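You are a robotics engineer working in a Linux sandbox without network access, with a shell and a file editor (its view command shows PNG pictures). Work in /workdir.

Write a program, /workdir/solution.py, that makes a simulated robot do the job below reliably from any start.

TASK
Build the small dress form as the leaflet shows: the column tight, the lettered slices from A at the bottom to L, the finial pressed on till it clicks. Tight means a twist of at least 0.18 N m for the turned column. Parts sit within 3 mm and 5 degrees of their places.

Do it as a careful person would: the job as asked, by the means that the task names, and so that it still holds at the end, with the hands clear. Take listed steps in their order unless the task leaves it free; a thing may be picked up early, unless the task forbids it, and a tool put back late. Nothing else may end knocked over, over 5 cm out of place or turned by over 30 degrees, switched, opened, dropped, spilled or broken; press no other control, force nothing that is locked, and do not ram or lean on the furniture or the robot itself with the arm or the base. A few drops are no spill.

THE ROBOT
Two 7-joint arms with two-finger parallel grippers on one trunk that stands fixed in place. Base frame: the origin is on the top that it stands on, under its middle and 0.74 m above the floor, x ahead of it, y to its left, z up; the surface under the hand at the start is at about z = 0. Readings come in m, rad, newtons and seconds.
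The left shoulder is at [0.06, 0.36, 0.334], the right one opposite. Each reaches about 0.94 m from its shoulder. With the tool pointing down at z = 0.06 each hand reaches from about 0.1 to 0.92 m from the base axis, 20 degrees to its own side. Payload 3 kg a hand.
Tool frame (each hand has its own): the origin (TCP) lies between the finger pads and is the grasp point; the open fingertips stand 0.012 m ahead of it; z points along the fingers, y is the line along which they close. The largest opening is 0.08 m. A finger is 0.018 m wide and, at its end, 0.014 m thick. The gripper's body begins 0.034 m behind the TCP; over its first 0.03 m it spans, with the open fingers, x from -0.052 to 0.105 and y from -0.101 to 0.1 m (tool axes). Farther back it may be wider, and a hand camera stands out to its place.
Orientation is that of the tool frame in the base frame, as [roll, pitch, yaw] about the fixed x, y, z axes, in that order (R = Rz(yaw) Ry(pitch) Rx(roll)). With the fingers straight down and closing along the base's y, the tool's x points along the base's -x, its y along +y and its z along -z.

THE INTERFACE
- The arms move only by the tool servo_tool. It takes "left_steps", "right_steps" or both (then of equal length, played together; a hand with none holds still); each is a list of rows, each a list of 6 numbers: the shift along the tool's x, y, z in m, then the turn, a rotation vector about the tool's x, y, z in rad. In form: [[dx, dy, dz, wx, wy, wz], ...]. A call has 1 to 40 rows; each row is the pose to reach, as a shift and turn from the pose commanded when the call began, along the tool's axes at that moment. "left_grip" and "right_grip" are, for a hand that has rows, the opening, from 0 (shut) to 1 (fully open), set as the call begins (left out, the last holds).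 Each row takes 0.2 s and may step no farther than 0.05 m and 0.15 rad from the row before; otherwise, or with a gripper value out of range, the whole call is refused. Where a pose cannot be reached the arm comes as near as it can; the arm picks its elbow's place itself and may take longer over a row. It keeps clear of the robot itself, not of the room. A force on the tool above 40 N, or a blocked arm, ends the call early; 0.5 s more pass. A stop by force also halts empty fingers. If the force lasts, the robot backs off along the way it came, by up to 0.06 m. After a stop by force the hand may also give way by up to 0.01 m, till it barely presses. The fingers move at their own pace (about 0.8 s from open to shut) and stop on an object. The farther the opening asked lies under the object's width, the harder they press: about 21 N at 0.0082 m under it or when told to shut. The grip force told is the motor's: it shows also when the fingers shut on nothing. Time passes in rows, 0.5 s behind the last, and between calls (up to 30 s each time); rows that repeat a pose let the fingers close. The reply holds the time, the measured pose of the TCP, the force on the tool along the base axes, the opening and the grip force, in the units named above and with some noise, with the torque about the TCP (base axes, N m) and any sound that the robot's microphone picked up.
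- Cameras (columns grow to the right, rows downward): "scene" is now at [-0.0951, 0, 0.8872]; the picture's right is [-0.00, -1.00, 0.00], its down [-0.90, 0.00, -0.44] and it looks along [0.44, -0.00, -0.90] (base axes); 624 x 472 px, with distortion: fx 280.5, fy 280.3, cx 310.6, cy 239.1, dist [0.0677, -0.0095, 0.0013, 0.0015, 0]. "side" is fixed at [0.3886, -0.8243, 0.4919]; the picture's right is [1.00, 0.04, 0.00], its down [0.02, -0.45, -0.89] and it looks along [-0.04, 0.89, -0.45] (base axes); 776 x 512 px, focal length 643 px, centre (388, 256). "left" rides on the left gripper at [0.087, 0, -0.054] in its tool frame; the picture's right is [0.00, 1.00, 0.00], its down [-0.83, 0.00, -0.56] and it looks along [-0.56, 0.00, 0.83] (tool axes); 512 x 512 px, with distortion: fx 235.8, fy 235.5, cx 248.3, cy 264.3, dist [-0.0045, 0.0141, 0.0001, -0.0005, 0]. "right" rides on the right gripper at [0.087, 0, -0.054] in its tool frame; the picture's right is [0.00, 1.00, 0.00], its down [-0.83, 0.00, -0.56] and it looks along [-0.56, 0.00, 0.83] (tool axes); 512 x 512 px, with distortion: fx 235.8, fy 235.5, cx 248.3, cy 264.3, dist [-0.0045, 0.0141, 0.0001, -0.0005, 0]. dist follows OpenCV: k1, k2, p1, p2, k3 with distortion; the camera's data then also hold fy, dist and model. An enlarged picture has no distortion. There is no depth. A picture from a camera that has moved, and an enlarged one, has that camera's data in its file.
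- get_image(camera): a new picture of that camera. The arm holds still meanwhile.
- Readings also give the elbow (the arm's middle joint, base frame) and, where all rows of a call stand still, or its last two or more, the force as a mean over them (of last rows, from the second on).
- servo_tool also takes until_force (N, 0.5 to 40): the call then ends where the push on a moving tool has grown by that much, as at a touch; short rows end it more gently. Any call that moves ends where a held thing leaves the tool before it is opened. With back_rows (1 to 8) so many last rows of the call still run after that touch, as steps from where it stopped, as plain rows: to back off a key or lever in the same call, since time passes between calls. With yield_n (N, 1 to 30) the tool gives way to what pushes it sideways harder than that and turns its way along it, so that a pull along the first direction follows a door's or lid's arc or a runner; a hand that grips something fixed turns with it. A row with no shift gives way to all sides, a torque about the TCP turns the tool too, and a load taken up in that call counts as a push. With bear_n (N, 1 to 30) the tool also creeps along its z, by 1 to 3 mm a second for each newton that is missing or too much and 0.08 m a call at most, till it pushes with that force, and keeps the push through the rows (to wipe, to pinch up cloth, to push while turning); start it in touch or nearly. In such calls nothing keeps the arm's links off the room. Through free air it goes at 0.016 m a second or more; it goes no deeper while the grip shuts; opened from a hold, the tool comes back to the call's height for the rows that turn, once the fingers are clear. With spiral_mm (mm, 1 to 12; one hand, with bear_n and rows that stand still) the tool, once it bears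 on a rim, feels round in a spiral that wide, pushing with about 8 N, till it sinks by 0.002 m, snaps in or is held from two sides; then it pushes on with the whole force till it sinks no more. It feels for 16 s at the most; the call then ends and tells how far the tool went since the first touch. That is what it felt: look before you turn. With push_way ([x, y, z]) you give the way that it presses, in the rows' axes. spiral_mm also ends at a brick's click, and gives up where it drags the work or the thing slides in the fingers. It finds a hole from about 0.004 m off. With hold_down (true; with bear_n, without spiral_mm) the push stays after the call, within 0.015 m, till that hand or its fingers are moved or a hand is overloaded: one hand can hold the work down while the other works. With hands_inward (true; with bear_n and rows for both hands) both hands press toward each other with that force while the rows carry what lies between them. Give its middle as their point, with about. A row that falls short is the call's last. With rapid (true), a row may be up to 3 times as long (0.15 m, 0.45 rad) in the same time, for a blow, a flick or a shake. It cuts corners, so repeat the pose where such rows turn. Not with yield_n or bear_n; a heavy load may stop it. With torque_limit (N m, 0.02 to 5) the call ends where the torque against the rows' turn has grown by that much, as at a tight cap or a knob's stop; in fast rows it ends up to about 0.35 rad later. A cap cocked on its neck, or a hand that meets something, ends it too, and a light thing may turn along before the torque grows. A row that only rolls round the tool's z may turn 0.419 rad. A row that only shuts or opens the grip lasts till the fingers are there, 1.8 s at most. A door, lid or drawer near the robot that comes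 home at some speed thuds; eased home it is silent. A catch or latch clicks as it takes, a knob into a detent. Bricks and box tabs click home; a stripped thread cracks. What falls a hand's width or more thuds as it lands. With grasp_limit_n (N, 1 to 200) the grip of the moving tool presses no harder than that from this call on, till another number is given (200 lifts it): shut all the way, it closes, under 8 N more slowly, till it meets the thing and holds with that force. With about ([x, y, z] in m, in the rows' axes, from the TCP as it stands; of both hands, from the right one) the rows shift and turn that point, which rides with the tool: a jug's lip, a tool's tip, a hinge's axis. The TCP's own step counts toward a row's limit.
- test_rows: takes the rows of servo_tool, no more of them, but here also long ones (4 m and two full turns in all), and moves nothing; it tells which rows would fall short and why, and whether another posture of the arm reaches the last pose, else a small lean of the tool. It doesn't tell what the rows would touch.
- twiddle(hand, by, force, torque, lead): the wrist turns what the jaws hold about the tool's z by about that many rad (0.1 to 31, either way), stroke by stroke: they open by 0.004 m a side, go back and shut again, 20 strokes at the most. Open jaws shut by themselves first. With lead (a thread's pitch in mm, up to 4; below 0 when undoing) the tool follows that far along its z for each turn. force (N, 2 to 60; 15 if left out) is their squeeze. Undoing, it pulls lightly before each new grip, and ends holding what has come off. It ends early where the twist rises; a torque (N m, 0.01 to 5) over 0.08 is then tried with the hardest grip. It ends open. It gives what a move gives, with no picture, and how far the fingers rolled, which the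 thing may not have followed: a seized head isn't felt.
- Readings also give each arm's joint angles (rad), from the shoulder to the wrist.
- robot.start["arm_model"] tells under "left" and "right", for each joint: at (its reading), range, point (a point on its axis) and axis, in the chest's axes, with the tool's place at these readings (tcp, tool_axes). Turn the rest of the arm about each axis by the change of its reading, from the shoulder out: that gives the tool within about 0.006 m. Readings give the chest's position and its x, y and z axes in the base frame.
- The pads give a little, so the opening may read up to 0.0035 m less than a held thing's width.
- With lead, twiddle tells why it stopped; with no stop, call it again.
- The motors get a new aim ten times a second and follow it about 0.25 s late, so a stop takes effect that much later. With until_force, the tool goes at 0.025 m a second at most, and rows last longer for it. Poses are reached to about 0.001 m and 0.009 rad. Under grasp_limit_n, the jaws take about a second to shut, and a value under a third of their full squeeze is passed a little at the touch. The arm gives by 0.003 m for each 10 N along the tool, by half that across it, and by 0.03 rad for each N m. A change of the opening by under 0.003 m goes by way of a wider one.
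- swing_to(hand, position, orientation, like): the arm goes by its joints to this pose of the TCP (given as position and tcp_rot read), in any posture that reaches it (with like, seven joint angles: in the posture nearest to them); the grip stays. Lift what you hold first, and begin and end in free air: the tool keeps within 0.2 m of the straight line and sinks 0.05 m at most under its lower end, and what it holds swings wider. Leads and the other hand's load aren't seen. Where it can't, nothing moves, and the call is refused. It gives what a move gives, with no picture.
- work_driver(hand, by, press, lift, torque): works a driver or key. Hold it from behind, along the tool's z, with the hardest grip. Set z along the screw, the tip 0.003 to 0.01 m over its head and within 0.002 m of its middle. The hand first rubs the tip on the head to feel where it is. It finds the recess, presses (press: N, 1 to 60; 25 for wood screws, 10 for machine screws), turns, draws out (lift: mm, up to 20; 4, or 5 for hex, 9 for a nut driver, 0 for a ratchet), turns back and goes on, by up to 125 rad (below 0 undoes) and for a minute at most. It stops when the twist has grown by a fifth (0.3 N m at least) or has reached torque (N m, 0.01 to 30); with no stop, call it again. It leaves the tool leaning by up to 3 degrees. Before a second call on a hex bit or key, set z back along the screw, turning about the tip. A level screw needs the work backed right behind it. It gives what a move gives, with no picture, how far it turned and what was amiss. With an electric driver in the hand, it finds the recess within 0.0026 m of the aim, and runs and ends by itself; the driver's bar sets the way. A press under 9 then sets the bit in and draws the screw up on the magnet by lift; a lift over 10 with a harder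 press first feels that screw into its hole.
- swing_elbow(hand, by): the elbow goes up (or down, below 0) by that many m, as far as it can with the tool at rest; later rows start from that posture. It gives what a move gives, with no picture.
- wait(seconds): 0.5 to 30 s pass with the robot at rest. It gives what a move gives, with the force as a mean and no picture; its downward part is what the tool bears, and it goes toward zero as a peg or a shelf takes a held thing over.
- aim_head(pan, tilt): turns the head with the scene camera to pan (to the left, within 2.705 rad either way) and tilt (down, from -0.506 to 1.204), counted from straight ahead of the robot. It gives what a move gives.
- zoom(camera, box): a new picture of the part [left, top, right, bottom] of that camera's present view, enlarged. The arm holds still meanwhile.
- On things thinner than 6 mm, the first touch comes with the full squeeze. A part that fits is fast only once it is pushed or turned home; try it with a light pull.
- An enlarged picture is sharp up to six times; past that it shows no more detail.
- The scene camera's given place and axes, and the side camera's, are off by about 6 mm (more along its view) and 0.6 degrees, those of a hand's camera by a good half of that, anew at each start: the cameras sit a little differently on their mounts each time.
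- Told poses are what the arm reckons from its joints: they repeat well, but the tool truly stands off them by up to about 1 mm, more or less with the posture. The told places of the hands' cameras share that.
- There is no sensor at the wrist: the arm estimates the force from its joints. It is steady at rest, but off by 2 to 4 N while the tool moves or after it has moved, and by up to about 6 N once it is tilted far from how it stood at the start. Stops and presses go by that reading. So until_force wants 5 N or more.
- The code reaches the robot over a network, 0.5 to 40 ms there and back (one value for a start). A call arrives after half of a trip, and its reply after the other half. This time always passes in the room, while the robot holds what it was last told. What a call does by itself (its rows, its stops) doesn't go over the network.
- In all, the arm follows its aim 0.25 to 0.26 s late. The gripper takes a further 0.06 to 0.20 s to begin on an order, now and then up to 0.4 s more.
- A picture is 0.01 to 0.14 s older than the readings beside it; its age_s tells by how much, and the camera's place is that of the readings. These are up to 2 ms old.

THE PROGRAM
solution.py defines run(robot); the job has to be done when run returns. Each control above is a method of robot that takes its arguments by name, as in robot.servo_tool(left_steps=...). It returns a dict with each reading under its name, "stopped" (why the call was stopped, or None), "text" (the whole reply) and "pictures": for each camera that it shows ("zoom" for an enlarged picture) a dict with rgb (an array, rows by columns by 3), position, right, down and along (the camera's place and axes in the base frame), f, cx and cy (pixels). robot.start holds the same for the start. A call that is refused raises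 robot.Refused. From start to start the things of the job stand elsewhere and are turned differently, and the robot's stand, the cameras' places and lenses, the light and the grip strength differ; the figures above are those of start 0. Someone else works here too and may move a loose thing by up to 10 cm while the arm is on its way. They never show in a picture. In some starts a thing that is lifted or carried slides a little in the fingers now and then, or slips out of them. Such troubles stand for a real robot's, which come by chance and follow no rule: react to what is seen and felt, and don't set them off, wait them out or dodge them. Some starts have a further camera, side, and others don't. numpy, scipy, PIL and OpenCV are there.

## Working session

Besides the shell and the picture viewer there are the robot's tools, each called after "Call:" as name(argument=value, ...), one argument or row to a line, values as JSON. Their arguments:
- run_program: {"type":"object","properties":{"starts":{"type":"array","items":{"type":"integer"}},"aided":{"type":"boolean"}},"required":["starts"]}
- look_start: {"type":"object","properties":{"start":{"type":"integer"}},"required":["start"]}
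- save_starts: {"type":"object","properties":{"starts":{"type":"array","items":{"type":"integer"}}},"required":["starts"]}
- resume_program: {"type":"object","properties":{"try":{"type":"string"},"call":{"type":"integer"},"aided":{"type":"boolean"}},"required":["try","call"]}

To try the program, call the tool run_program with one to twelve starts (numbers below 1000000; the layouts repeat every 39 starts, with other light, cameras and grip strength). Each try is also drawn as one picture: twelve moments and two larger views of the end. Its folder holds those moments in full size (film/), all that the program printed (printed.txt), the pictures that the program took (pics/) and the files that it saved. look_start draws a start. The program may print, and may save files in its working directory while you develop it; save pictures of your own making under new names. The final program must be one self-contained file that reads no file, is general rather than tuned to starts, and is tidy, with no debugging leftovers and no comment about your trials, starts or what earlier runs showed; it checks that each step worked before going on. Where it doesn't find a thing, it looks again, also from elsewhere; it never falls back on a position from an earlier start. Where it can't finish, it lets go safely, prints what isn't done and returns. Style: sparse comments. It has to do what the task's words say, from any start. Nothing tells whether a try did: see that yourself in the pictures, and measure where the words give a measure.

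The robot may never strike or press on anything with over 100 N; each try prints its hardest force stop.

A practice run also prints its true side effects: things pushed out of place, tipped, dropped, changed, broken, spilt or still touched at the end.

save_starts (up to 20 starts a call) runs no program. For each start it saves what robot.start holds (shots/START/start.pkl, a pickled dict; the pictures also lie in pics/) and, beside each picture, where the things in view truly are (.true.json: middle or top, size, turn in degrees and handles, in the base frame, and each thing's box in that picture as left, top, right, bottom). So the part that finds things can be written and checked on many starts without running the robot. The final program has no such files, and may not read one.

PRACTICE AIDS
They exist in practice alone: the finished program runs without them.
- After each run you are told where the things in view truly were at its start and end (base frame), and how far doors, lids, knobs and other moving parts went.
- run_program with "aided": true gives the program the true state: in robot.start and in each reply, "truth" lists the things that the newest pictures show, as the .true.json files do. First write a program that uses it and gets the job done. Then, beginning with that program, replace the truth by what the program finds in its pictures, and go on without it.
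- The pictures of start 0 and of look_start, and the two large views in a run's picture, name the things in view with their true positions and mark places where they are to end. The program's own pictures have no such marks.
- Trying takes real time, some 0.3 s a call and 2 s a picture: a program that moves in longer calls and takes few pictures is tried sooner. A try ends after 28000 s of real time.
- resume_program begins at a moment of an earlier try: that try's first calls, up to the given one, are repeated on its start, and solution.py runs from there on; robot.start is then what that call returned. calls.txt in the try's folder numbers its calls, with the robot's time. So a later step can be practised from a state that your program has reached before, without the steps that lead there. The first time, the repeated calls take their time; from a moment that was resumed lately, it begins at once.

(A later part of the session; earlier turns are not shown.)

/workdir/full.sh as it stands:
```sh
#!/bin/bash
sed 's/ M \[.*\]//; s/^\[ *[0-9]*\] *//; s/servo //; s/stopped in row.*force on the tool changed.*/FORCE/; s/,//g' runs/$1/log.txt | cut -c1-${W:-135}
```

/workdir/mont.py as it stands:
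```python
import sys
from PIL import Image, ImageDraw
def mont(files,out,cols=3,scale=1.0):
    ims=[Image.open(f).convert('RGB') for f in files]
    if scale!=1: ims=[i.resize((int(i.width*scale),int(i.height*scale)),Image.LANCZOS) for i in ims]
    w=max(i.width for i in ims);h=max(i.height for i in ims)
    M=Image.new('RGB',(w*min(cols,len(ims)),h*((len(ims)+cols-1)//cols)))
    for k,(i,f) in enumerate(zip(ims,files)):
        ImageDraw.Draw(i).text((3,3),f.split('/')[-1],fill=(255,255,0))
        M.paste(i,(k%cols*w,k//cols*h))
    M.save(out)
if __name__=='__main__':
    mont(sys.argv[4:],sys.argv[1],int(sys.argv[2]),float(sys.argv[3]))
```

```bash
cd /workdir && cat src/i_plan.py src/j_track.py
```

```text
# ---------------------------------------------------------------- planning

Plan = namedtuple("Plan", "cost name arm grip target use")
NO_PLAN = Plan(np.inf, *[None] * 5)
# The part whose pin another part goes onto, where that is not the part right under it.
PINS = {"column": "foot", "finial": "neck"}
NEIGHBOURHOOD = 0.15


def under(name):
    return (("foot",) + ORDER)[ORDER.index(name)]


class Planner(Bench):
    """Chooses the arm and the grip for each part."""

    def __init__(self, robot):
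        super().__init__(robot)
        self.failed = []

    @property
    def ready_arms(self):
        return [arm for arm in self.arms if arm.calibrated]

    def tower(self, name):
        """The parts up to the named one, as they stand or will stand."""
        parts = dict(self.built)
        for n in ORDER[:ORDER.index(name) + 1]:
            parts.setdefault(n, parts[under(n)] @ shift(z=SHAPES[under(n)].seat))
        return parts

    def surroundings(self, name):
        """The relief without this part. The foot's slope is not in the way of a part that lies on it."""
        T = self.loose[name]
        sunk = 0 if lies_flat(T) or toppled(T) else 0.01
        return self.relief([name], {**self.built, "foot": shift(z=-sunk) @ self.built["foot"]})

    def efforts(self, arm, poses, openings, relief):
        """How awkward each pose is for this arm; infinite where it cannot be taken from above."""
        poses, other = np.array(poses), self.other(arm)
        openings = np.broadcast_to(openings, len(poses))
        (postures, strain), (raised, raised_strain) = arm.postures(poses), arm.postures(shift(z=0.045) @ poses)
        strain = np.maximum(strain, raised_strain)
        room = np.minimum(*(arm.room(q, other, other.upright(other.parks)) for q in (postures, raised)))
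        folded = np.maximum(postures, raised)[:, 3] > arm.tightest - 0.01
        awkward = folded + np.maximum(2 - room / 0.025, 0) + np.maximum(2 * arm.skew(poses) - 1, 0)
        costs = np.where((strain < 1) & (room > 0), strain + awkward, np.inf)
        for margin, penalty in ((0.004, np.inf), (0.008, 0.6), (0.016, 0.3)):
            widened = relief.widened(margin)
            for opening in set(openings[np.isfinite(costs)]):
                rows = np.flatnonzero(np.isfinite(costs) & (openings == opening))
                costs[rows[widened.headroom(arm, postures[rows], opening) < 0]] += penalty
        for failed_arm, T in self.failed:
            likeness = np.maximum(1 - abs(poses - T).max((1, 2)), 0.3) * (norm(poses[:, :3, 3] - T[:3, 3]) < 0.03)
            costs += 2 * likeness * (failed_arm is arm)
        return costs

    def pick_efforts(self, arm, choice, T, relief):
        return self.efforts(arm, [T @ g.tool for g in choice], [g.opening for g in choice], relief) + [g.cost for g in choice]

    def targets(self, name):
        """The poses that a part may take on the tower, each with a cost."""
        seat = self.tower(name)[name]
        if name in SLICES:
            return [(seat, 0.0)]
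        turned = [seat @ spin(yaw) for yaw in AROUND]
        costs = np.zeros(len(turned))
        if name == "hip":
            # The hip plate sets the way that all slices face.
            for arm, height in itertools.product(self.ready_arms, (0.03, 0.18)):
                costs += np.minimum(self.efforts(arm, [T @ tool_pose((0, 0, height), 0) for T in turned], 0.07, self.ground), 3)
            costs = (costs + np.roll(costs, len(costs) // 2)) / 2
        return list(zip(turned, costs - costs.min()))

    def best_move(self, name, targets, use):
        """The easiest way to take a part from where it lies to one of the targets."""
        start, relief = self.loose[name], self.surroundings(name)
        there = self.relief([name], {}).with_parts(self.built) if use == MOUNT else relief
        choice = touches(name, toppled(start)) if use == SLIDE else [g for g in grips(name, start) if g.use >= use]
        best = NO_PLAN
        for arm in self.ready_arms if choice and targets else ():
            costs = self.pick_efforts(arm, choice, start, relief)
            for k in np.argsort(costs)[:12]:
                if costs[k] + min(cost for _, cost in targets) >= best.cost:
                    break
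                poses = np.array([T @ choice[k].tool for T in [start] + [T for T, _ in targets]])
                rolls = arm.upright(poses)[:, 6]
                totals = (costs[k] + self.efforts(arm, poses[1:], choice[k].opening, there)
                          + 0.05 * abs(rolls[1:] - rolls[0]) + [cost for _, cost in targets])
                if totals.min() < best.cost:
                    best = Plan(totals.min(), name, arm, choice[k], targets[totals.argmin()][0], use)
        return best

    def resting_places(self, name, near, shun=None):
        """Free places on the table, each with a cost, from which the part can go onto the tower in its turn."""
        tower = self.tower(name)
        relief = Relief(np.maximum(self.relief([name]).heights, self.relief([name], tower).heights))
        spots = grid(np.arange(0.15, 0.6, 0.015), tower["foot"][1, 3] + np.arange(-0.7, 0.7, 0.015), [0])
        spots = spots[relief.widened(SHAPES[name].radius + 0.012).at(spots) == 0]
        if shun is not None:
            spots = spots[norm(spots - shun) > NEIGHBOURHOOD + 0.02]
        spread = []
        for spot in spots[np.argsort(norm(spots - near))]:
            if len(spread) < 40 and all(norm(spot - s) > 0.04 + 0.1 * norm(spot - near) for s in spread):
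                spread.append(spot)
        places = [pose(spot) @ spin(yaw) for spot in spread for yaw in AROUND[::2]]
        grip, costs = upright_grips(name)[0], np.full(len(places), np.inf)
        for arm in self.ready_arms:
            if places and arm.postures([tower[name] @ spin(yaw) @ grip.tool for yaw in (0, np.pi)])[1].min() < 1:
                one = self.efforts(arm, [T @ grip.tool for T in places], grip.opening, relief).reshape(-1, 8)
                both = np.sort([one, np.roll(one, 4, 1)], 0)
                costs = np.minimum(costs, (both[0] + np.minimum(both[1], 1)).ravel())
        places = [(T, cost + norm(T[:3, 3] - near)) for T, cost in zip(places, costs) if np.isfinite(cost)]
        return sorted(places, key=lambda place: place[1])

    def detour(self, name, shun=None):
        """A move to a better place on the table. A toppled part is, if it can be, let go so that it falls upright."""
        shape, places = SHAPES[name], self.resting_places(name, self.loose[name][:3, 3], shun)
        if toppled(self.loose[name]):
            steepest = np.diag(np.arctan(np.ptp(shape.points, axis=0)[[1, 0, 2]] / shape.seat) - 0.3)
            options = (([1], (0, 0.5, -0.5, 1, -1), (0, 0.005)) if shape.round else ([0, 1], (1, -1), (0.025, 0.04, 0.055)))
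            ways = [(share * steepest[axis], drop, abs(share) + 60 * drop) for axis, share, drop in itertools.product(*options)]
            if shun is not None:
                ways.append(((0, np.pi / 2 if shape.round else np.pi, 0), 0, 7))
            places = [(shape.resting(T[:3, 3] + (0, 0, drop), spin(yaw_of(T)) @ pose(turn=tilt)), cost + extra)
                      for T, cost in places[:120] for tilt, drop, extra in ways]
        return self.best_move(name, places, CARRY)

    def slide_out(self, name):
        """A slide over the table, out of a corner where no grip fits."""
        T, relief = self.loose[name], self.surroundings(name)
        rim = apply(T, SHAPES[name].body.rings()[0])
        openness = Relief(ndimage.distance_transform_edt(relief.heights < 0.07) * Relief.CELL)
        targets = []
        for yaw in AROUND if SHAPES[name].flat and abs(T[2, 2]) > 0.92 else ():
            for distance in np.arange(0.01, 0.075, 0.01):
                move = distance * spin(yaw)[:3, 0]
                downhill = T[2, 2] * T[:3, 2] @ unit(move) > 0.05
                if downhill or (relief.at(rim + move) > relief.at(rim)).any():
                    break
                gain = openness.at(T[:3, 3] + move) - openness.at(T[:3, 3])
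                if gain > 0.012:
                    targets.append((pose(move) @ T, 30 * (0.07 - gain)))
        return self.best_move(name, targets, SLIDE)

    def plan(self, name):
        """The next move towards getting this part onto the tower."""
        place = self.loose[name][:3, 3]
        if SHAPES[name].round and lies_flat(self.loose[name]):
            self.loose[name] = pose(place) @ spin(self.arms[int(place[1] < 0)].bearing(place))
        plan = self.best_move(name, self.targets(name), MOUNT)
        for other_way, extra in ((self.detour, 2), (self.slide_out, 15 if toppled(self.loose[name]) else 5)):
            if plan.cost > extra + 0.5:
                other = other_way(name)
                plan = min(plan, other._replace(cost=other.cost + extra), key=lambda p: p.cost)
        return plan

    def make_room(self, name):
        """A move that takes this part, or one of its neighbours, well away from where it lies."""
        place = self.loose[name][:3, 3]
        distances = {n: norm(T[:3, 3] - place) for n, T in self.loose.items()}
        for neighbour in sorted(distances, key=lambda n: distances[n] - SHAPES[n].height):
            if distances[neighbour] < NEIGHBOURHOOD and (plan := self.detour(neighbour, place)).arm:
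                return plan
        raise NoWay(f"no hand can get at {name}")

    def hemmed_in(self, name):
        """Whether the tower will be in the way of every good grip when this part's turn comes."""
        T = self.loose[name]
        if apart(T, self.built["foot"])[0] > 0.25:
            return False
        now, later = (min(self.pick_efforts(arm, grips(name, T), T, self.relief([name], built)).min() for arm in self.ready_arms)
                      for built in (self.built, self.tower(name)))
        return later > now + 1.5


# ---------------------------------------------------------------- keeping track

ON_TOWER = (0.005, 0.005, 0.002, 0.006, 0.006, 0.1)
IN_HAND = (0.002, 0.0006, 0.001, 0.01, 0.015, 0.05)
SLIPPED = (0.004, 0.0006, 0.003, 0.01, 0.08, 0.05)
ANYHOW = (0.02, 0.02, 0.008, 0.2, 0.2, 0.3)


def attitudes(name):
    """Turns in which a fallen part may come to rest: flat, leaning on something, and toppled."""
    if SHAPES[name].round:
        kinds = (([(0, 0)], [0]), ([(0, 0.3)], AROUND[::3]), ([(0, np.pi / 2)], AROUND))
    else:
        kinds = (([(0, 0)], AROUND), ([(0.3, 0), (-0.3, 0), (0, 0.25), (0, -0.25)], AROUND), ([(2.9, 0), (-2.9, 0)], AROUND))
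    return [[spin(yaw) @ pose(turn=(x, y, 0)) for x, y in tilts for yaw in yaws] for tilts, yaws in kinds]


class Tracker(Planner):
    """Measures the parts closely, and finds again what has moved or fallen."""

    def __init__(self, robot):
        super().__init__(robot)
        self.tower_in_doubt = False

    def screen(self, arm, names):
        """Tells which points the hand and the named parts of the tower hide."""
        parts = [(SHAPES[n], inv(self.built[n])) for n in names]
        return lambda points, eye: np.any([arm.hides(points, eye)]
                                          + [s.hides(apply(T, points), apply(T, eye)) for s, T in parts], 0)

    def measure(self, arm, name, guesses, slack, span=0.008, hidden=None, frame=None):
        """A part's pose in a close picture, and how well the picture agrees with it."""
        view = arm.look(np.concatenate([frame_of(name, T, span + 0.004) for T in guesses]))
        found = search(view, SHAPES[name], guesses, span, slack, frame, hidden or arm.hides)
        log("   measure", keep(view, name, found[0], f"{found[1]:.2f}", hidden or arm.hides), name, round(found[1], 2), show(found[0]), "moved", six(inv(guesses[0]) @ found[0]), truth_of(name, found[0]))  # DEV
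        return found

    def note(self, name, T):
        """Records where a loose part lies; a toppled round one is turned so that its x axis points down."""
        T = shift(z=max(-SHAPES[name].footing(T)[2] - 0.5 * MM, 0)) @ T
        if tilt_of(T) < 0.05:
            T = level(T)
        elif SHAPES[name].round and toppled(T):
            T = T @ spin(np.arctan2(-T[2, 1], -T[2, 0]))
        self.loose[name] = T

    def take_stock(self, view):
        """Parts in whose place the view shows the bare table count as missing."""
        table = is_table(hues(view, {})).astype(np.float32)
        for name, T in list(self.loose.items()):
            uv = view.project(apply(T, SHAPES[name].body.rings().mean(0) * (0.55, 0.55, 1)))
            if view.shows(uv).all() and sample(table, uv[None]).mean() > 0.25:
                self.lose(name, T[:3, 3])

    def look_around(self, place):
        """Looks at a place from low down on several sides, to learn how high the things around it are."""
        for heading in AROUND[::2]:
            poses = [tool_pose(place + apply(spin(heading), (-back, 0, z)), heading, lean)
                     for lean, z, back in grid((-0.55, -0.25), (0.14, 0.2), (0.2, 0.26, 0.14))]
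            costs = [self.efforts(arm, poses, OPEN, self.relief()) + 0.1 * np.arange(len(poses)) + 2 * norm(arm.shoulder - place)
                     for arm in self.ready_arms]
            if np.isfinite(np.min(costs)):
                which, k = np.unravel_index(np.argmin(costs), np.shape(costs))
                arm = self.ready_arms[which]
                with contextlib.suppress(NoWay):
                    self.travel(arm, poses[k])
                    arm.set_opening(OPEN)
                    self.sights.append((arm.look(), {}))
        self.ground = Relief.from_views(self.sights, self.arms)
        dump("around", dict(views=[(v.rgb, v.f, v.centre, v.T) for v, _ in self.sights], loose=self.loose, heights=self.ground.heights))  # DEV

    def locate(self, arm, name):
        before = self.loose[name]
        T, agreement = self.measure(arm, name, [before], ON_TABLE if lies_flat(before) else ANYHOW, 0.012)
        if agreement < SURE and not lies_flat(before):
            T, agreement = max((T, agreement), self.make_out(arm, name, SHAPES[name].footing(before)), key=lambda found: found[1])
        if agreement < LIKELY:
            raise Lost(name, before[:3, 3])
        self.note(name, T)
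        distance, angle = apart(before, self.loose[name])
        if distance > 0.012 or angle > 0.2 or norm((before - self.loose[name])[2, :3]) > 0.08:
            raise Trouble(f"{name} lies otherwise than thought")
        return self.loose[name]

    def gauge_hold(self, arm):
        """Measures how the part sits in the fingers."""
        name, hidden = arm.hold.name, functools.partial(arm.hides, with_load=False)
        slid = [pose((x, 0, z), (0, turn, 0)) for x, z, turn in grid((0,), (0, 0.004, -0.004), (0, 0.15, -0.15, 0.3, -0.3))]
        found = self.measure(arm, name, [arm.now @ arm.hold.part], IN_HAND, 0.006, hidden, arm.now)
        if found[1] < SURE or apart(found[0], arm.now @ arm.hold.part)[0] > 1.5 * MM:
            other = self.measure(arm, name, [arm.now @ change @ arm.hold.part for change in slid], SLIPPED, 0.01, hidden, arm.now)
            found = other if other[1] > found[1] + 0.03 else found
        if found[1] < LIKELY:
            raise Unseen(f"{name} cannot be made out in the fingers")
        arm.hold = arm.hold._replace(part=inv(arm.now) @ found[0])

    def gauge_tower(self, arm, name, proud=0.0):
        """Measures where the tower stands by one of its parts; gives how far that part is above its seat."""
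        above = [n for n in self.built if self.built[n][2, 3] > self.built[name][2, 3] + MM]
        T, agreement = self.measure(arm, name, [self.built[name] @ shift(z=proud)], ON_TOWER, hidden=self.screen(arm, above))
        if agreement < LIKELY:
            self.tower_in_doubt = True
            raise Unseen(f"{name} is not seen where it was put")
        self.move_tower(name, T)
        return T[2, 3] - self.built[name][2, 3]

    def move_tower(self, name, T):
        change = level(T) @ inv(self.built[name])
        change[2, 3] = 0
        foot = self.built["foot"]
        self.built = {n: change @ part for n, part in self.built.items()}
        # A small change higher up is the play of the joints.
        if "hip" in self.built and norm((T - foot)[:2, 3]) < 0.005:
            self.built["foot"] = foot

    def find_tower(self):
        """Finds the top of the tower again; parts that are no longer on it count as missing."""
        for name in reversed(list(self.built)):
            T, shape = self.built[name], SHAPES[name]
            steps = (0, -0.04, 0.04, -0.08, 0.08) if shape.round else (0,)
            guesses = [shift(x, y) @ T @ spin(yaw) for x, y, yaw in grid(steps, steps, (0,) if shape.round else AROUND)]
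            for side in (0.08, -0.08, 0.2):
                arm = self.overlook(T[0, 3] + 0.04, T[1, 3] + side)
                found, agreement = self.measure(arm, name, guesses, ROUGH, 0.022)
                if agreement > (SURE + LIKELY) / 2:
                    self.move_tower(name, found)
                    self.tower_in_doubt = False
                    self.checked.clear()
                    return
            if name == "foot":
                raise Trouble("the foot is not found")
            self.lose(name, self.built.pop(name)[:3, 3])

    def find(self, name):
        """Looks for a missing part, from ever farther around where it was last."""
        near, shape = self.missing[name], SHAPES[name]
        top = max(self.built, key=lambda n: self.built[n][2, 3])
        best = (None, LIKELY)
        for count, (x, side) in enumerate(((0.42, 0), (0.42, 0.2), (0.42, -0.2), (0.54, 0.1), (0.54, -0.1),
                                           (0.34, 0), (0.42, 0.5), (0.42, -0.5), (0.42, 0.9), (0.42, -0.9))):
            with contextlib.suppress(NoWay):
                arm = self.overlook(x, near[1] + side)
                view = arm.look()
                self.take_stock(view)
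                known = {n: T for n, T in {**self.loose, **self.built}.items() if n != "foot"}
                places = [np.r_[middle, 0] for colour, _, middle, _ in patches(view, known)
                          if alike(colour, shape.colour) and (count >= 3 or self.ground.at(middle) < 0.015)]
                places = sorted(places, key=lambda place: norm(place - near))[:3]
                if norm((near - self.built[top][:3, 3])[:2]) < 0.1:
                    places.append(apply(self.built[top], (0, 0, (SHAPES[top].seat + SHAPES[top].height) / 2)))
                for place in places:
                    found = self.make_out(arm, name, place)
                    if found[1] > best[1] and all(apart(found[0], T)[0] > 0.007 for T in known.values()):
                        best = found
                    if best[1] > SURE:
                        break
            if best[1] > SURE or best[0] is not None and count >= 2:
                self.note(name, best[0])
                del self.missing[name]
                return self.checked.discard(name)
        raise Trouble(f"{name} is not found")

    def make_out(self, arm, name, place):
        """Fits a part near a place, in the plainest attitude that will do."""
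        hidden = self.screen(arm, [n for n in self.built if n != "foot"])
        best = (None, 0.0)
        for count, turns in enumerate(attitudes(name)):
            guesses = [SHAPES[name].resting(place, turn) for turn in turns]
            found = self.measure(arm, name, guesses, ANYHOW if count else ROUGH, 0.024, hidden)
            if not count or found[1] > best[1] + 0.04 * count:
                best = found
            if not count and best[1] > SURE + 0.1:
                break
        # A part that seems sunk into the table or the foot is nearer to the camera.
        T, agreement = best
        floor = np.interp(norm((T - self.built["foot"])[:2, 3]), *SHAPES["foot"].body.profile[::-1].T)
        sunk = max(floor - T[2, 3], -SHAPES[name].footing(T)[2], 0)
        return pose(sunk * unit(apply(arm.now, CAMERA_PLACE) - T[:3, 3])) @ T, agreement
```

```bash
cd /workdir && cat src/k_build.py exp/dev.py
```

```text
# ---------------------------------------------------------------- building

PITCH = 1.25 * MM
TIGHT = 0.3
# How far above its seat a part may stand before it is screwed or pressed home.
PROUD = {"column": 0.008, "finial": 0.007}


class Builder(Tracker):
    """Moves the parts."""

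    def __init__(self, robot):
        super().__init__(robot)
        self.unfastened, self.looked_around = set(), []

    def approach(self, arm, name, grip):
        """Takes the hand just over a part; gives the pose for the grip."""
        goal = self.loose[name] @ grip.tool
        hover = shift(z=frame_of(name, self.loose[name], 0.034)[:, 2].max() + 0.6 * grip.opening * abs(goal[2, 1]) - goal[2, 3])
        arm.set_opening(grip.opening or 0.05)
        self.travel(arm, hover @ goal)
        goal = self.locate(arm, name) @ grip.tool
        arm.go(shift(z=-0.016) @ hover @ goal)
        return goal

    def pick(self, arm, name, grip):
        goal = self.approach(arm, name, grip)
        try:
            arm.line(goal, 0.005, until_force=8)
            if arm.now[2, 3] > goal[2, 3] + 0.003:
                raise Trouble(f"something is in the way of the fingers at {name}")
            goal = self.locate(arm, name) @ grip.tool
            arm.settle(goal, (0, 0, 0), MM)
            arm.set_opening(0)
            if not -0.005 < arm.gap - grip.width < 0.003:
                raise Trouble(f"the fingers did not close on {name}")
        except Trouble:
            arm.set_opening(grip.opening)
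            raise
        part = inv(arm.now) @ self.loose.pop(name)
        part[1, 3] = 0.0 if SHAPES[name].round and abs(part[1, 2]) < 0.7 else inv(grip.tool)[1, 3]
        arm.hold = Hold(name, part, arm.gap)
        arm.lift(0.03, 0.012)

    def release(self, arm):
        """Opens the fingers and lifts them clear."""
        hold, arm.hold = arm.hold, None
        clear = frame_of(hold.name, arm.now @ hold.part, 0.028)[:, 2].max()
        arm.set_opening(min(hold.width + 0.016, OPEN))
        arm.lift(max(clear - arm.now[2, 3], 0.02))

    def lower(self, arm, target, force=8, step=0.0025):
        """Lowers the held part till it bears; gives how far above the target it then is."""
        goal = target @ inv(arm.hold.part)
        arm.lift(goal[2, 3] - arm.now[2, 3] - 0.003, step, until_force=force)
        return (arm.now @ arm.hold.part)[2, 3] - target[2, 3]

    def set_down(self, arm, target):
        name = arm.hold.name
        self.travel(arm, shift(z=0.045) @ target @ inv(arm.hold.part))
        with contextlib.suppress(Unseen):
            self.gauge_hold(arm)
        # A part that has turned in the fingers is put straight only if the hand has room to lean.
        if self.relief().headroom(arm, arm.postures([target @ inv(arm.hold.part)], arm.posture)[0], arm.gap)[0] < -MM:
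            target = SHAPES[name].resting(SHAPES[name].footing(target), arm.now @ arm.hold.part)
        arm.go(shift(z=0.04) @ target @ inv(arm.hold.part))
        if self.lower(arm, target, 7, 0.004) > 0.005:
            self.ground = self.ground.with_parts({name: target @ shift(z=MM - SHAPES[name].seat)})
            raise Trouble(f"something is in the way under {name}")
        self.release(arm)
        if lies_flat(target):
            self.loose[name] = target
        else:
            self.lose(name, target[:3, 3])

    def slide_along(self, arm, name, touch, target):
        """Presses a fingertip on a part and draws it over the table."""
        goal = self.approach(arm, name, touch)
        move = (target - self.loose[name])[:2, 3]
        arm.set_opening(touch.opening)
        arm.line(shift(z=-0.004) @ goal, 0.002, until_force=6)
        self.lose(name, target[:3, 3])
        arm.lift(-0.002)
        arm.line(pose(arm.now[:3, 3] + np.r_[move, 0], arm.aim[:3, :3]), 0.005, until_force=15)
        arm.lift(0.03)

    def put_away(self, arm):
        """Sets the held part down at a free place."""
        name, part, _ = arm.hold
        places = self.resting_places(name, arm.now[:3, 3] * (1, 1, 0))
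        for turn in (np.eye(4), inv(level(arm.now @ part)) @ arm.now @ part, DOWN @ part) if places else ():
            targets = [SHAPES[name].resting(T[:3, 3], spin(yaw_of(T)) @ turn) for T, _ in places]
            poses = np.array(targets) @ inv(part)
            costs = self.efforts(arm, shift(z=0.004) @ poses, arm.gap + 0.016, self.relief()) + [cost for _, cost in places]
            if np.isfinite(costs.min()):
                self.failed.append((arm, poses[costs.argmin()]))
                self.set_down(arm, targets[costs.argmin()])
                return self.failed.pop()
        raise NoWay(f"{name} cannot be put down")

    def lookout(self, arm, goal, name):
        """A pose near goal from which the camera sees the top of the named part past the load."""
        shape = SHAPES[name]
        points = apply(self.built[name], shape.points[shape.points[:, 2] >= shape.rim])
        steps = grid((0, -0.03, -0.055, -0.08, -0.105), (0, -0.04, 0.04), (0.045, 0.075, 0.11))
        poses = [pose(apply(spin(yaw_of(goal)), step)) @ goal for step in steps]
        costs = 0.4 * self.efforts(arm, poses, arm.gap, self.relief()) + 2 * norm(steps * (1, 2, 1))
        for k, T in enumerate(poses):
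            framed = arm.camera.plain.shows(arm.camera.plain.pixels(apply(inv(T @ arm.mount), points)), 25)
            hidden = arm.hides(apply(arm.now @ inv(T), points), apply(arm.now, CAMERA_PLACE))
            costs[k] += 2 * np.mean(hidden | ~framed)
        return poses[costs.argmin()]

    def fit_on(self, arm, target):
        """Lowers the held part onto the pins of the tower; gives its seat, as this hand measures it, and the gap left."""
        name = arm.hold.name
        pin = PINS.get(name, under(name))
        for nudges in ([(0, 0)], [(0, 0)], [(0, 0), (1, 0), (-1, 0), (0, 1), (0, -1)]):
            self.travel(arm, self.lookout(arm, target @ inv(arm.hold.part), pin))
            rise = self.gauge_tower(arm, pin)
            self.gauge_hold(arm)
            seat = self.tower(name)[name]
            depth = self.built[pin][2, 3] + SHAPES[pin].height - seat[2, 3]
            plumb = np.clip((self.built["foot"] - seat)[:2, 3] / 2, -0.4 * MM, 0.4 * MM)
            target = shift(z=rise) @ (seat if name in SLICES else pose(seat[:3, 3], target[:3, :3]))
            above = shift(*plumb, depth + 0.003) @ target @ inv(arm.hold.part)
            arm.go(shift(z=0.012) @ above, above)
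            for nudge in 1.8 * MM * np.array(nudges):
                arm.settle(shift(*nudge) @ above, arm.hold.part[:3, 3], 0.5 * MM)
                left = self.lower(arm, target)
                log("   LEFT", name, round(left * 1000, 1), "of", round(depth * 1000, 1), "rise", round(rise * 1000, 1), six(inv(target) @ arm.now @ arm.hold.part))  # DEV
                if left < PROUD.get(name, 0.002):
                    return target, left
                arm.lift(depth + 0.004 - left, 0.008)
            arm.lift(0.01)
        raise Trouble(f"{name} does not go onto {pin}")

    def mount(self, arm, target):
        name = arm.hold.name
        self.sounds.clear()
        target, left = self.fit_on(arm, target)
        self.release(arm)
        T, agreement = self.measure(arm, name, [target @ shift(z=left)], ON_TOWER)
        if agreement < LIKELY or T[2, 3] - target[2, 3] > PROUD.get(name, 0.0025):
            raise Lost(name, target[:3, 3])
        self.built[name] = pose(self.tower(name)[name][:3, 3], target[:3, :3])
        self.unfastened |= {name} & set(PROUD)

    def longest_stroke(self):
        """The arm that can roll farthest on the column, the yaw at which it begins, and how far it gets."""
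        place = apply(self.built["column"], upright_grips("column")[0].tool[:3, 3])
        strokes = []
        for arm in self.ready_arms:
            yaws = arm.bearing(place) + arm.side * arm.middle_roll + np.linspace(2.2, -2.2, 23)
            costs = self.efforts(arm, [tool_pose(place, yaw) for yaw in yaws], 0.04, self.relief(built={}))
            for run, in ndimage.find_objects(ndimage.label(np.isfinite(costs))[0]):
                merit = np.ptp(yaws[run]) - costs[run].mean() - norm(arm.now[:3, 3] - place)
                strokes.append((merit, arm, yaws[run][0], np.ptp(yaws[run])))
        if not any(stroke[3] > 0.7 for stroke in strokes):
            raise NoWay("no hand can turn the column")
        return max((stroke for stroke in strokes if stroke[3] > 0.7), key=lambda stroke: stroke[0])[1:]

    def screw(self):
        """Runs the column down in long strokes, till it is seated and the twist stops two strokes in a row."""
        arm, yaw, stroke = self.longest_stroke()
        grip, proud, stops = upright_grips("column")[0], 0.004, 0

        def first_pose():
            return tool_pose(self.built["column"][:3, 3] + grip.tool[:3, 3] + (0, 0, proud), yaw)

        arm.set_opening(grip.opening)
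        self.travel(arm, shift(z=0.04) @ first_pose())
        self.make_way(arm, arm.posture + np.outer((-0.6, 0, 0.6), (-1, 0, 1, 0, -0.5, 0, 0)))
        for _ in range(5 + int(50 / stroke)):
            proud = self.gauge_tower(arm, "column", proud)
            arm.go(first_pose())
            arm.settle(first_pose(), (0, 0, 0), 0.8 * MM)
            try:
                arm.set_opening(0)
                # Bearing down keeps the foot from turning along.
                arm.lift(-0.004)
                sink = np.clip(proud, 0, PITCH * stroke / (2 * np.pi))
                rolled = arm.roll(stroke, 0.08 if stops else 0.15 if proud < 1.6 * MM else 0.4, sink, torque_limit=TIGHT)
            finally:
                arm.set_opening(grip.opening)
            log("   stroke", round(rolled, 2), "of", round(stroke, 1), "proud", round(proud * 1000, 1), truth_of("foot"))  # DEV
            stops = stops + 1 if rolled < stroke - 0.1 and proud < 2 * MM else 0
            if stops >= 2:
                self.unfastened.remove("column")
                return arm.lift(0.045)
            arm.roll(-rolled, 0.4)
        raise Trouble("the column does not come tight")

    def press(self):
        """Presses the finial home with a fingertip."""
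        top = apply(self.built["finial"], (0, 0, SHAPES["finial"].height + TIP))
        poses = [tool_pose(top, yaw) for yaw in AROUND]
        costs = [self.efforts(arm, poses, 0.0, self.relief(built={})) + [0.2 * sum(apart(arm.now, T)) for T in poses]
                 for arm in self.ready_arms]
        which, k = np.unravel_index(np.argmin(costs), np.shape(costs))
        arm = self.ready_arms[which]
        self.travel(arm, shift(z=0.03) @ poses[k])
        proud = self.gauge_tower(arm, "finial", 0.003)
        top = apply(self.built["finial"], (0, 0, SHAPES["finial"].height + TIP))
        above = tool_pose(top + (0, 0, proud + 0.004), AROUND[k]) @ shift(y=0.005)
        arm.set_opening(0)
        arm.go(above)
        for force in (15, 25, 35):
            arm.lift(top[2] - arm.now[2, 3] - 0.012, 0.001, until_force=force)
            log("   press", force, round((arm.now[2, 3] - top[2]) * 1000, 1), self.sounds)  # DEV
            arm.go(above)
            if clicked := self.sounds & {"click", "snap"}:
                break
        arm.lift(0.02, opening=0.04)
        proud = self.gauge_tower(arm, "finial")
        log("   pressed", round(proud * 1000, 1))  # DEV
        if not clicked:
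            raise Trouble("the finial does not click")
        self.unfastened.remove("finial")

    def carry_out(self, plan):
        _, name, arm, grip, target, use = plan
        log("PLAN", name, plan.arm.name, round(plan.cost, 1), "grip", round(plan.grip.cost, 1), "lean", round(tilt_of(self.loose[name] @ plan.grip.tool @ DOWN), 2), "use", plan.use, show(plan.target))  # DEV
        self.failed.append((arm, self.loose[name] @ grip.tool))
        if use == SLIDE:
            self.slide_along(arm, name, grip, target)
        else:
            self.pick(arm, name, grip)
            (self.mount if use == MOUNT else self.set_down)(arm, target)
            self.failed.pop()

    def back_off(self):
        """Lifts the hands over everything that may have moved."""
        top = max(T[2, 3] + SHAPES[name].height for name, T in self.built.items())
        for arm in self.arms:
            with contextlib.suppress(Trouble):
                self.rise(arm, max(top, 0.07) + 0.08)

    def step(self, name):
        """Sets right what went wrong before, then moves or fastens one part."""
        if self.tower_in_doubt:
            return self.find_tower()
        for arm in self.arms:
            if arm.hold:
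                self.put_away(arm)
        for lost in set(self.missing) - (self.checked - {name}):
            self.checked.add(lost)
            return self.find(lost)
        for later in set(self.loose) - self.checked - {name}:
            self.checked.add(later)
            if self.hemmed_in(later) and (plan := self.detour(later)).arm:
                return self.carry_out(plan)
        if name in self.built:
            return self.screw() if name == "column" else self.press()
        plan, place = self.plan(name), self.loose[name][:3, 3]
        if plan.arm is None and all(norm(place - seen) > 0.03 for seen in self.looked_around):
            self.look_around(place)
            return self.looked_around.append(place)
        return self.carry_out(plan if plan.arm else self.make_room(name))

    def todo(self):
        return [name for name in ORDER if name not in self.built or name in self.unfastened]

    def assemble(self):
        steps, troubles = Counter(), Counter()
        while self.todo():
            name = self.todo()[0]
            steps[name] += 1
            if steps[name] > 40:
                raise Trouble(f"{name} gets no nearer to its place")
            checkpoint(self, name)  # DEV
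            try:
                self.step(name)
            except Trouble as trouble:
                log("TROUBLE", type(trouble).__name__, trouble); print("T:", trouble)  # DEV
                if isinstance(trouble, Lost):
                    self.lose(*trouble.args)
                troubles[name] += 1
                if troubles[name] > 14:
                    raise
                self.back_off()

    def stand_clear(self):
        for arm in self.arms:
            with contextlib.suppress(Trouble):
                if arm.hold:
                    self.put_away(arm)
            with contextlib.suppress(Trouble):
                if arm.hold:
                    arm.lift(-arm.now[2, 3], 0.004, until_force=7)
                    self.release(arm)
            with contextlib.suppress(Trouble):
                self.travel(arm, arm.parks[0])


def run(robot):
    spy(robot)  # DEV
    builder = Builder(robot)
    try:
        builder.survey()
        builder.assemble()
    except Trouble as trouble:
        print(f"Stopped: {trouble}.")
    finally:
        builder.stand_clear()
        print("Not done: " + ", ".join(builder.todo()) if builder.todo() else "The dress form is built.")
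    print("real", round(_tm.time() - _T0), "cpu", round(_tm.process_time()))  # DEV
import pickle as _pk, time as _tm  # DEV
_T0 = _tm.time()  # DEV
_LOG = open("log.txt", "w")  # DEV
def log(*a): print(f"[{_tm.time() - _T0:5.0f}]", *a, file=_LOG, flush=True)  # DEV
def dump(name, x): _pk.dump(x, open(name + ".pkl", "wb"))  # DEV
np.set_printoptions(suppress=True, linewidth=200)  # DEV
def log_reply(arm, control, reply):  # DEV
    extra = [l for l in reply['text'].splitlines() if not l.startswith(('left_','right_','time','chest','head','left joints','right joints','stops so far','truth'))]  # DEV
    log(f"  {reply['time']:.1f} {arm.name[0]} {control[:5]} {(np.array(arm.read('position'))*1000).round(1).tolist()} yaw {yaw_of(arm.now @ DOWN):.2f} gap {arm.gap*1000:.1f} F {arm.read('contact_force')} M {arm.read('joint angles')}", *extra)  # DEV
def show(T): return f"{(T[:3,3]*1000).round(1).tolist()} yaw {np.degrees(yaw_of(T)):.1f} up {T[:3,2].round(3).tolist()}"  # DEV
def six(T): return (np.r_[T[:3,3], rotvec(T)]*1000).round(1).tolist()  # DEV
_N = [0]  # DEV
def keep(view, name, T, note, hidden=None):  # DEV
    _N[0] += 1  # DEV
    im = np.ascontiguousarray(view.rgb[..., ::-1]).copy()  # DEV
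    for u, v in outline(view, SHAPES[name], T, hidden)[1]: cv2.circle(im, (int(round(u*16)), int(round(v*16))), 12, (0,255,255), -1, cv2.LINE_AA, 4)  # DEV
    cv2.putText(im, f"{_N[0]} {name} {note}", (4, 18), 0, 0.6, (255,255,255), 2)  # DEV
    cv2.imwrite(f"m{_N[0]:03d}_{name}.jpg", im)  # DEV
    return _N[0]  # DEV
_TRUTH = [[]]  # DEV
def spy(robot):  # DEV
    z = Camera.zoom  # DEV
    def zoom(self, box):  # DEV
        reply = self.robot.zoom(camera=self.name, box=[int(b) for b in box])  # DEV
        _TRUTH[0] = reply.get("truth", [])  # DEV
        return View(reply["pictures"]["zoom"], self.fix)  # DEV
    Camera.zoom = zoom  # DEV
def truth_of(name, T=None):  # DEV
    t = _TRUTH[0]  # DEV
    if not t: return ""  # DEV
    dump("truth", t)  # DEV
    t = t if isinstance(t, list) else t.get("things", t)  # DEV
    key = "slice" if name in SLICES else name  # DEV
    try: c = [x for x in t if key in x["name"].split()[-1] or key == x["name"].split()[0] == "hip"]  # DEV
    except Exception: return "?"  # DEV
    if T is not None: c = sorted(c, key=lambda x: norm(np.array(x["centre"]) - apply(T, (0, 0, SHAPES[name].height / 2))))[:1]  # DEV
    return "TRUE " + str([(x["centre"], x.get("yaw"), x.get("tilt"), x.get("foot_top_z")) for x in c])  # DEV
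def checkpoint(b, name):  # DEV
    t = b.readings["time"]  # DEV
    log("STEP", name, "t", t)  # DEV
    dump(f"ck_{t:.1f}", dict(loose=b.loose, built=b.built, missing=b.missing, checked=b.checked, unfastened=b.unfastened, tower_in_doubt=b.tower_in_doubt, heights=b.ground.heights.astype(np.float16), arms=[dict(fix=a.camera.fix, offsets=a.offsets, calibrated=a.calibrated, hold=a.hold and tuple(a.hold), aim=a.aim, shoulder=a.shoulder, ranges=a.ranges) for a in b.arms]))  # DEV
```

```bash
cd /workdir && ls runs | tail -12; W=170 ./full.sh 027_start23 | grep -E "PLAN|TROUBLE|measure" | tail -40
```

```text
024_start27
024_start29
025_start23
025_start24
025_start26
025_start29
025_start32
026_start23
026_start26
026_start32
027_start23
027_start32
measure 49 L 0.18 [276.2 99.4 -0.7] yaw 119.1 up [-0.0 -0.0 1.0] moved [9.7 4.8 -0.7 -0.0 -0.1 2078.9] 
measure 50 L 0.24 [262.5 100.6 -8.5] yaw 121.7 up [0.51 0.01 0.86] moved [-3.9 0.1 -13.8 402.4 617.3 2032.3] 
measure 51 L 0.25 [265.9 102.1 3.8] yaw 136.3 up [-0.105 -0.062 -0.993] moved [-0.6 -10.2 16.1 209.4 163.5 -2383.2] 
measure 52 L 0.33 [759.7 -266.0 0.8] yaw -15.0 up [-0.0 0.0 1.0] moved [3.5 -2.1 0.8 -0.1 -0.0 -262.0] 
measure 53 L 0.29 [738.6 -242.6 -0.9] yaw 36.0 up [0.766 -0.366 0.528] moved [-17.7 16.9 -11.0 302.2 861.5 166.9] 
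measure 54 L 0.22 [753.7 -260.7 23.2] yaw -0.0 up [-0.335 -0.099 -0.937] moved [-2.5 -1.3 -1.7 140.6 -338.2 -58.1] 
measure 55 L 0.24 [276.5 98.3 1.1] yaw 136.1 up [-0.001 0.0 1.0] moved [7.3 5.8 1.1 -0.7 -0.0 2376.1] 
measure 56 L 0.22 [275.9 99.4 14.1] yaw 134.3 up [0.029 -0.065 0.997] moved [6.6 7.6 7.6 -82.3 289.5 2325.6] 
measure 57 L 0.3 [266.6 89.2 20.0] yaw 131.7 up [0.042 0.031 -0.999] moved [-2.7 4.3 3.0 91.7 334.4 -2276.6] 
measure 58 L 0.37 [585.3 -251.9 0.5] yaw 114.7 up [-0.001 -0.0 1.0] moved [-2.9 3.2 0.5 -0.6 -0.4 2001.1] 
measure 59 L 0.44 [593.7 -258.2 -11.2] yaw 106.2 up [-0.04 -0.099 0.994] moved [5.5 -9.5 -13.6 -176.7 158.1 1849.5] 
measure 60 L 0.55 [549.9 -211.1 88.8] yaw -53.4 up [-0.313 0.006 -0.95] moved [-38.3 -25.2 -75.1 84.7 -405.5 856.5] 
PLAN L left 15.5 grip 0.4 lean 0.09 use 0 [479.9 -211.1 88.8] yaw -53.4 up [-0.313 0.006 -0.95]
measure 61 L 0.27 [553.4 -210.4 83.1] yaw -64.5 up [-0.335 -0.01 -0.942] moved [2.6 -4.4 4.3 -28.1 1.6 199.2] 
measure 62 L 0.31 [537.4 -215.8 68.0] yaw 116.4 up [-0.002 0.0 1.0] moved [-10.5 -4.8 0.9 -1.9 -0.9 2031.0] 
measure 63 L 0.33 [541.7 -215.6 68.0] yaw 108.7 up [-0.239 -0.024 0.971] moved [-6.1 -7.2 -1.6 -415.5 98.9 1916.3] 
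measure 64 L 0.44 [554.6 -222.6 88.1] yaw -179.6 up [0.016 -0.081 -0.997] moved [6.7 12.5 4.0 25.7 -251.6 3127.3] 
TROUBLE L lies otherwise than thought
PLAN L left 9.1 grip 1.4 lean 0.72 use 1 [245.7 46.5 52.1] yaw 0.0 up [-0.874 0.0 0.485]
measure 65 L 0.38 [551.5 -234.6 88.3] yaw -176.0 up [0.031 -0.111 -0.993] moved [3.1 -11.9 0.8 30.6 -14.4 -62.5] 
measure 66 L 0.34 [594.1 -234.1 65.9] yaw -111.2 up [-0.003 -0.001 1.0] moved [39.4 -11.0 -0.4 3.2 -1.1 -1941.5] 
measure 67 L 0.35 [576.2 -236.9 73.5] yaw -112.0 up [0.084 0.172 0.981] moved [21.5 -14.2 7.2 -394.0 -407.2 -1926.1] 
measure 68 L 0.47 [534.4 -229.2 88.5] yaw -175.4 up [0.058 -0.157 -0.986] moved [-20.3 7.5 1.5 92.9 -124.6 3068.0] 
TROUBLE L lies otherwise than thought
PLAN L left 11.0 grip 1.4 lean 0.76 use 1 [245.7 46.5 52.1] yaw 0.0 up [-0.874 0.0 0.485]
measure 69 L 0.47 [525.4 -235.3 88.7] yaw -171.5 up [0.061 -0.1 -0.993] moved [9.5 -5.4 0.2 -57.4 -9.7 -67.0] 
measure 70 L 0.28 [514.3 -239.2 65.5] yaw -8.9 up [0.003 -0.001 1.0] moved [-20.5 -8.9 -1.1 0.8 3.2 -155.4] 
measure 71 L 0.39 [556.7 -242.8 71.0] yaw -16.5 up [0.37 -0.064 0.927] moved [21.9 -13.9 4.1 -282.4 341.7 -332.4] 
measure 72 L 0.48 [525.0 -235.5 89.5] yaw -172.3 up [0.085 -0.101 -0.991] moved [-9.8 6.9 0.6 141.7 -203.3 3011.6] 
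measure 73 L 0.35 [526.1 -231.4 89.5] yaw -161.8 up [0.041 -0.008 -0.999] moved [-1.6 3.9 -0.3 -100.4 22.8 -184.9] 
measure 74 L 0.42 [532.1 -228.4 67.6] yaw -104.0 up [-0.001 -0.002 1.0] moved [6.5 7.7 -0.1 2.5 0.4 -1815.8] 
measure 75 L 0.41 [548.1 -239.7 69.4] yaw -135.1 up [-0.049 0.057 0.997] moved [22.5 -6.0 -1.1 -116.2 -443.3 -2319.1] 
measure 76 L 0.57 [531.1 -240.9 89.7] yaw -0.3 up [0.038 -0.005 -0.999] moved [5.5 6.2 1.3 237.0 37.2 9.0] 
TROUBLE L lies otherwise than thought
PLAN L left 9.7 grip 1.4 lean 0.74 use 1 [245.7 46.5 52.1] yaw 180.0 up [-0.874 0.0 0.485]
measure 77 L 0.43 [524.2 -235.8 89.7] yaw 1.1 up [0.042 -0.037 -0.998] moved [-6.9 -5.1 -0.2 -32.0 4.4 -23.5] 
measure 78 L 0.27 [520.6 -224.3 68.8] yaw 70.7 up [0.002 -0.002 1.0] moved [-10.7 16.6 0.8 3.0 0.4 1233.3] 
measure 79 L 0.5 [520.4 -235.9 73.9] yaw -178.4 up [0.32 0.028 0.947] moved [-10.9 3.3 0.4 509.3 496.7 3041.9] 
measure 80 L 0.41 [520.0 -237.7 89.7] yaw -177.6 up [0.045 -0.08 -0.996] moved [-11.4 -1.7 -0.3 73.9 -248.6 3096.7] 
TROUBLE L lies otherwise than thought
```

```bash
cd /workdir && W=170 ./full.sh 027_start23 | grep -E "PLAN|TROUBLE|missing|STEP" | head -40; ls runs/027_start23 | head -100 | tr '\n' ' '; python3 mont.py tmp/m.png 4 0.6 runs/027_start23/m04[5-9]* runs/027_start23/m05[1-8]* runs/027_start23/m060* runs/027_start23/m064* runs/027_start23/m076*
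```

```text
PLAN L left 9.9 grip 3.8 lean 0.4 use 1 [295.7 102.3 78.4] yaw -135.0 up [0.657 0.657 -0.37]
missing L
PLAN D right 7.4 grip 3.2 lean 0.93 use 1 [324.0 -253.5 70.4] yaw -0.0 up [0.929 -0.0 -0.37]
missing D
STEP D t 122.2
PLAN D right 8.5 grip 1.8 lean 0.97 use 1 [335.8 -253.5 74.4] yaw 0.0 up [-0.893 0.0 0.45]
missing D
STEP D t 159.8
STEP L t 164.8
PLAN L left 9.6 grip 1.5 lean 0.9 use 1 [289.0 87.5 82.1] yaw 135.0 up [-0.618 0.618 0.485]
TROUBLE L lies otherwise than thought
STEP L t 190.8
PLAN L right 9.4 grip 2.4 lean 0.14 use 1 [243.6 65.1 69.1] yaw 135.0 up [-0.554 -0.554 0.621]
missing L
STEP L t 222.2
STEP L t 262.8
PLAN L left 15.5 grip 0.4 lean 0.09 use 0 [479.9 -211.1 88.8] yaw -53.4 up [-0.313 0.006 -0.95]
TROUBLE L lies otherwise than thought
STEP L t 272.6
PLAN L left 9.1 grip 1.4 lean 0.72 use 1 [245.7 46.5 52.1] yaw 0.0 up [-0.874 0.0 0.485]
TROUBLE L lies otherwise than thought
STEP L t 280.8
PLAN L left 11.0 grip 1.4 lean 0.76 use 1 [245.7 46.5 52.1] yaw 0.0 up [-0.874 0.0 0.485]
TROUBLE L lies otherwise than thought
STEP L t 301.1
PLAN L left 9.7 grip 1.4 lean 0.74 use 1 [245.7 46.5 52.1] yaw 180.0 up [-0.874 0.0 0.485]
TROUBLE L lies otherwise than thought
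STEP L t 317.1
calls.txt ck_122.2.pkl ck_159.8.pkl ck_164.8.pkl ck_190.8.pkl ck_222.2.pkl ck_262.8.pkl ck_272.6.pkl ck_280.8.pkl ck_301.1.pkl ck_317.1.pkl film film.png log.txt m001_L.jpg m002_L.jpg m003_L.jpg m004_L.jpg m005_L.jpg m006_L.jpg m007_D.jpg m008_D.jpg m009_D.jpg m010_D.jpg m011_D.jpg m012_D.jpg m013_D.jpg m014_D.jpg m015_D.jpg m016_D.jpg m017_L.jpg m018_L.jpg m019_L.jpg m020_L.jpg m021_L.jpg m022_L.jpg m023_L.jpg m024_L.jpg m025_L.jpg m026_L.jpg m027_L.jpg m028_L.jpg m029_L.jpg m030_L.jpg m031_L.jpg m032_L.jpg m033_L.jpg m034_L.jpg m035_L.jpg m036_L.jpg m037_L.jpg m038_L.jpg m039_L.jpg m040_L.jpg m041_L.jpg m042_L.jpg m043_L.jpg m044_L.jpg m045_L.jpg m046_L.jpg m047_L.jpg m048_L.jpg m049_L.jpg m050_L.jpg m051_L.jpg m052_L.jpg m053_L.jpg m054_L.jpg m055_L.jpg m056_L.jpg m057_L.jpg m058_L.jpg m059_L.jpg m060_L.jpg m061_L.jpg m062_L.jpg m063_L.jpg m064_L.jpg m065_L.jpg m066_L.jpg m067_L.jpg m068_L.jpg m069_L.jpg m070_L.jpg m071_L.jpg m072_L.jpg m073_L.jpg m074_L.jpg m075_L.jpg m076_L.jpg m077_L.jpg m078_L.jpg m079_L.jpg m080_L.jpg pics printed.txt solution.py survey.pkl 
```

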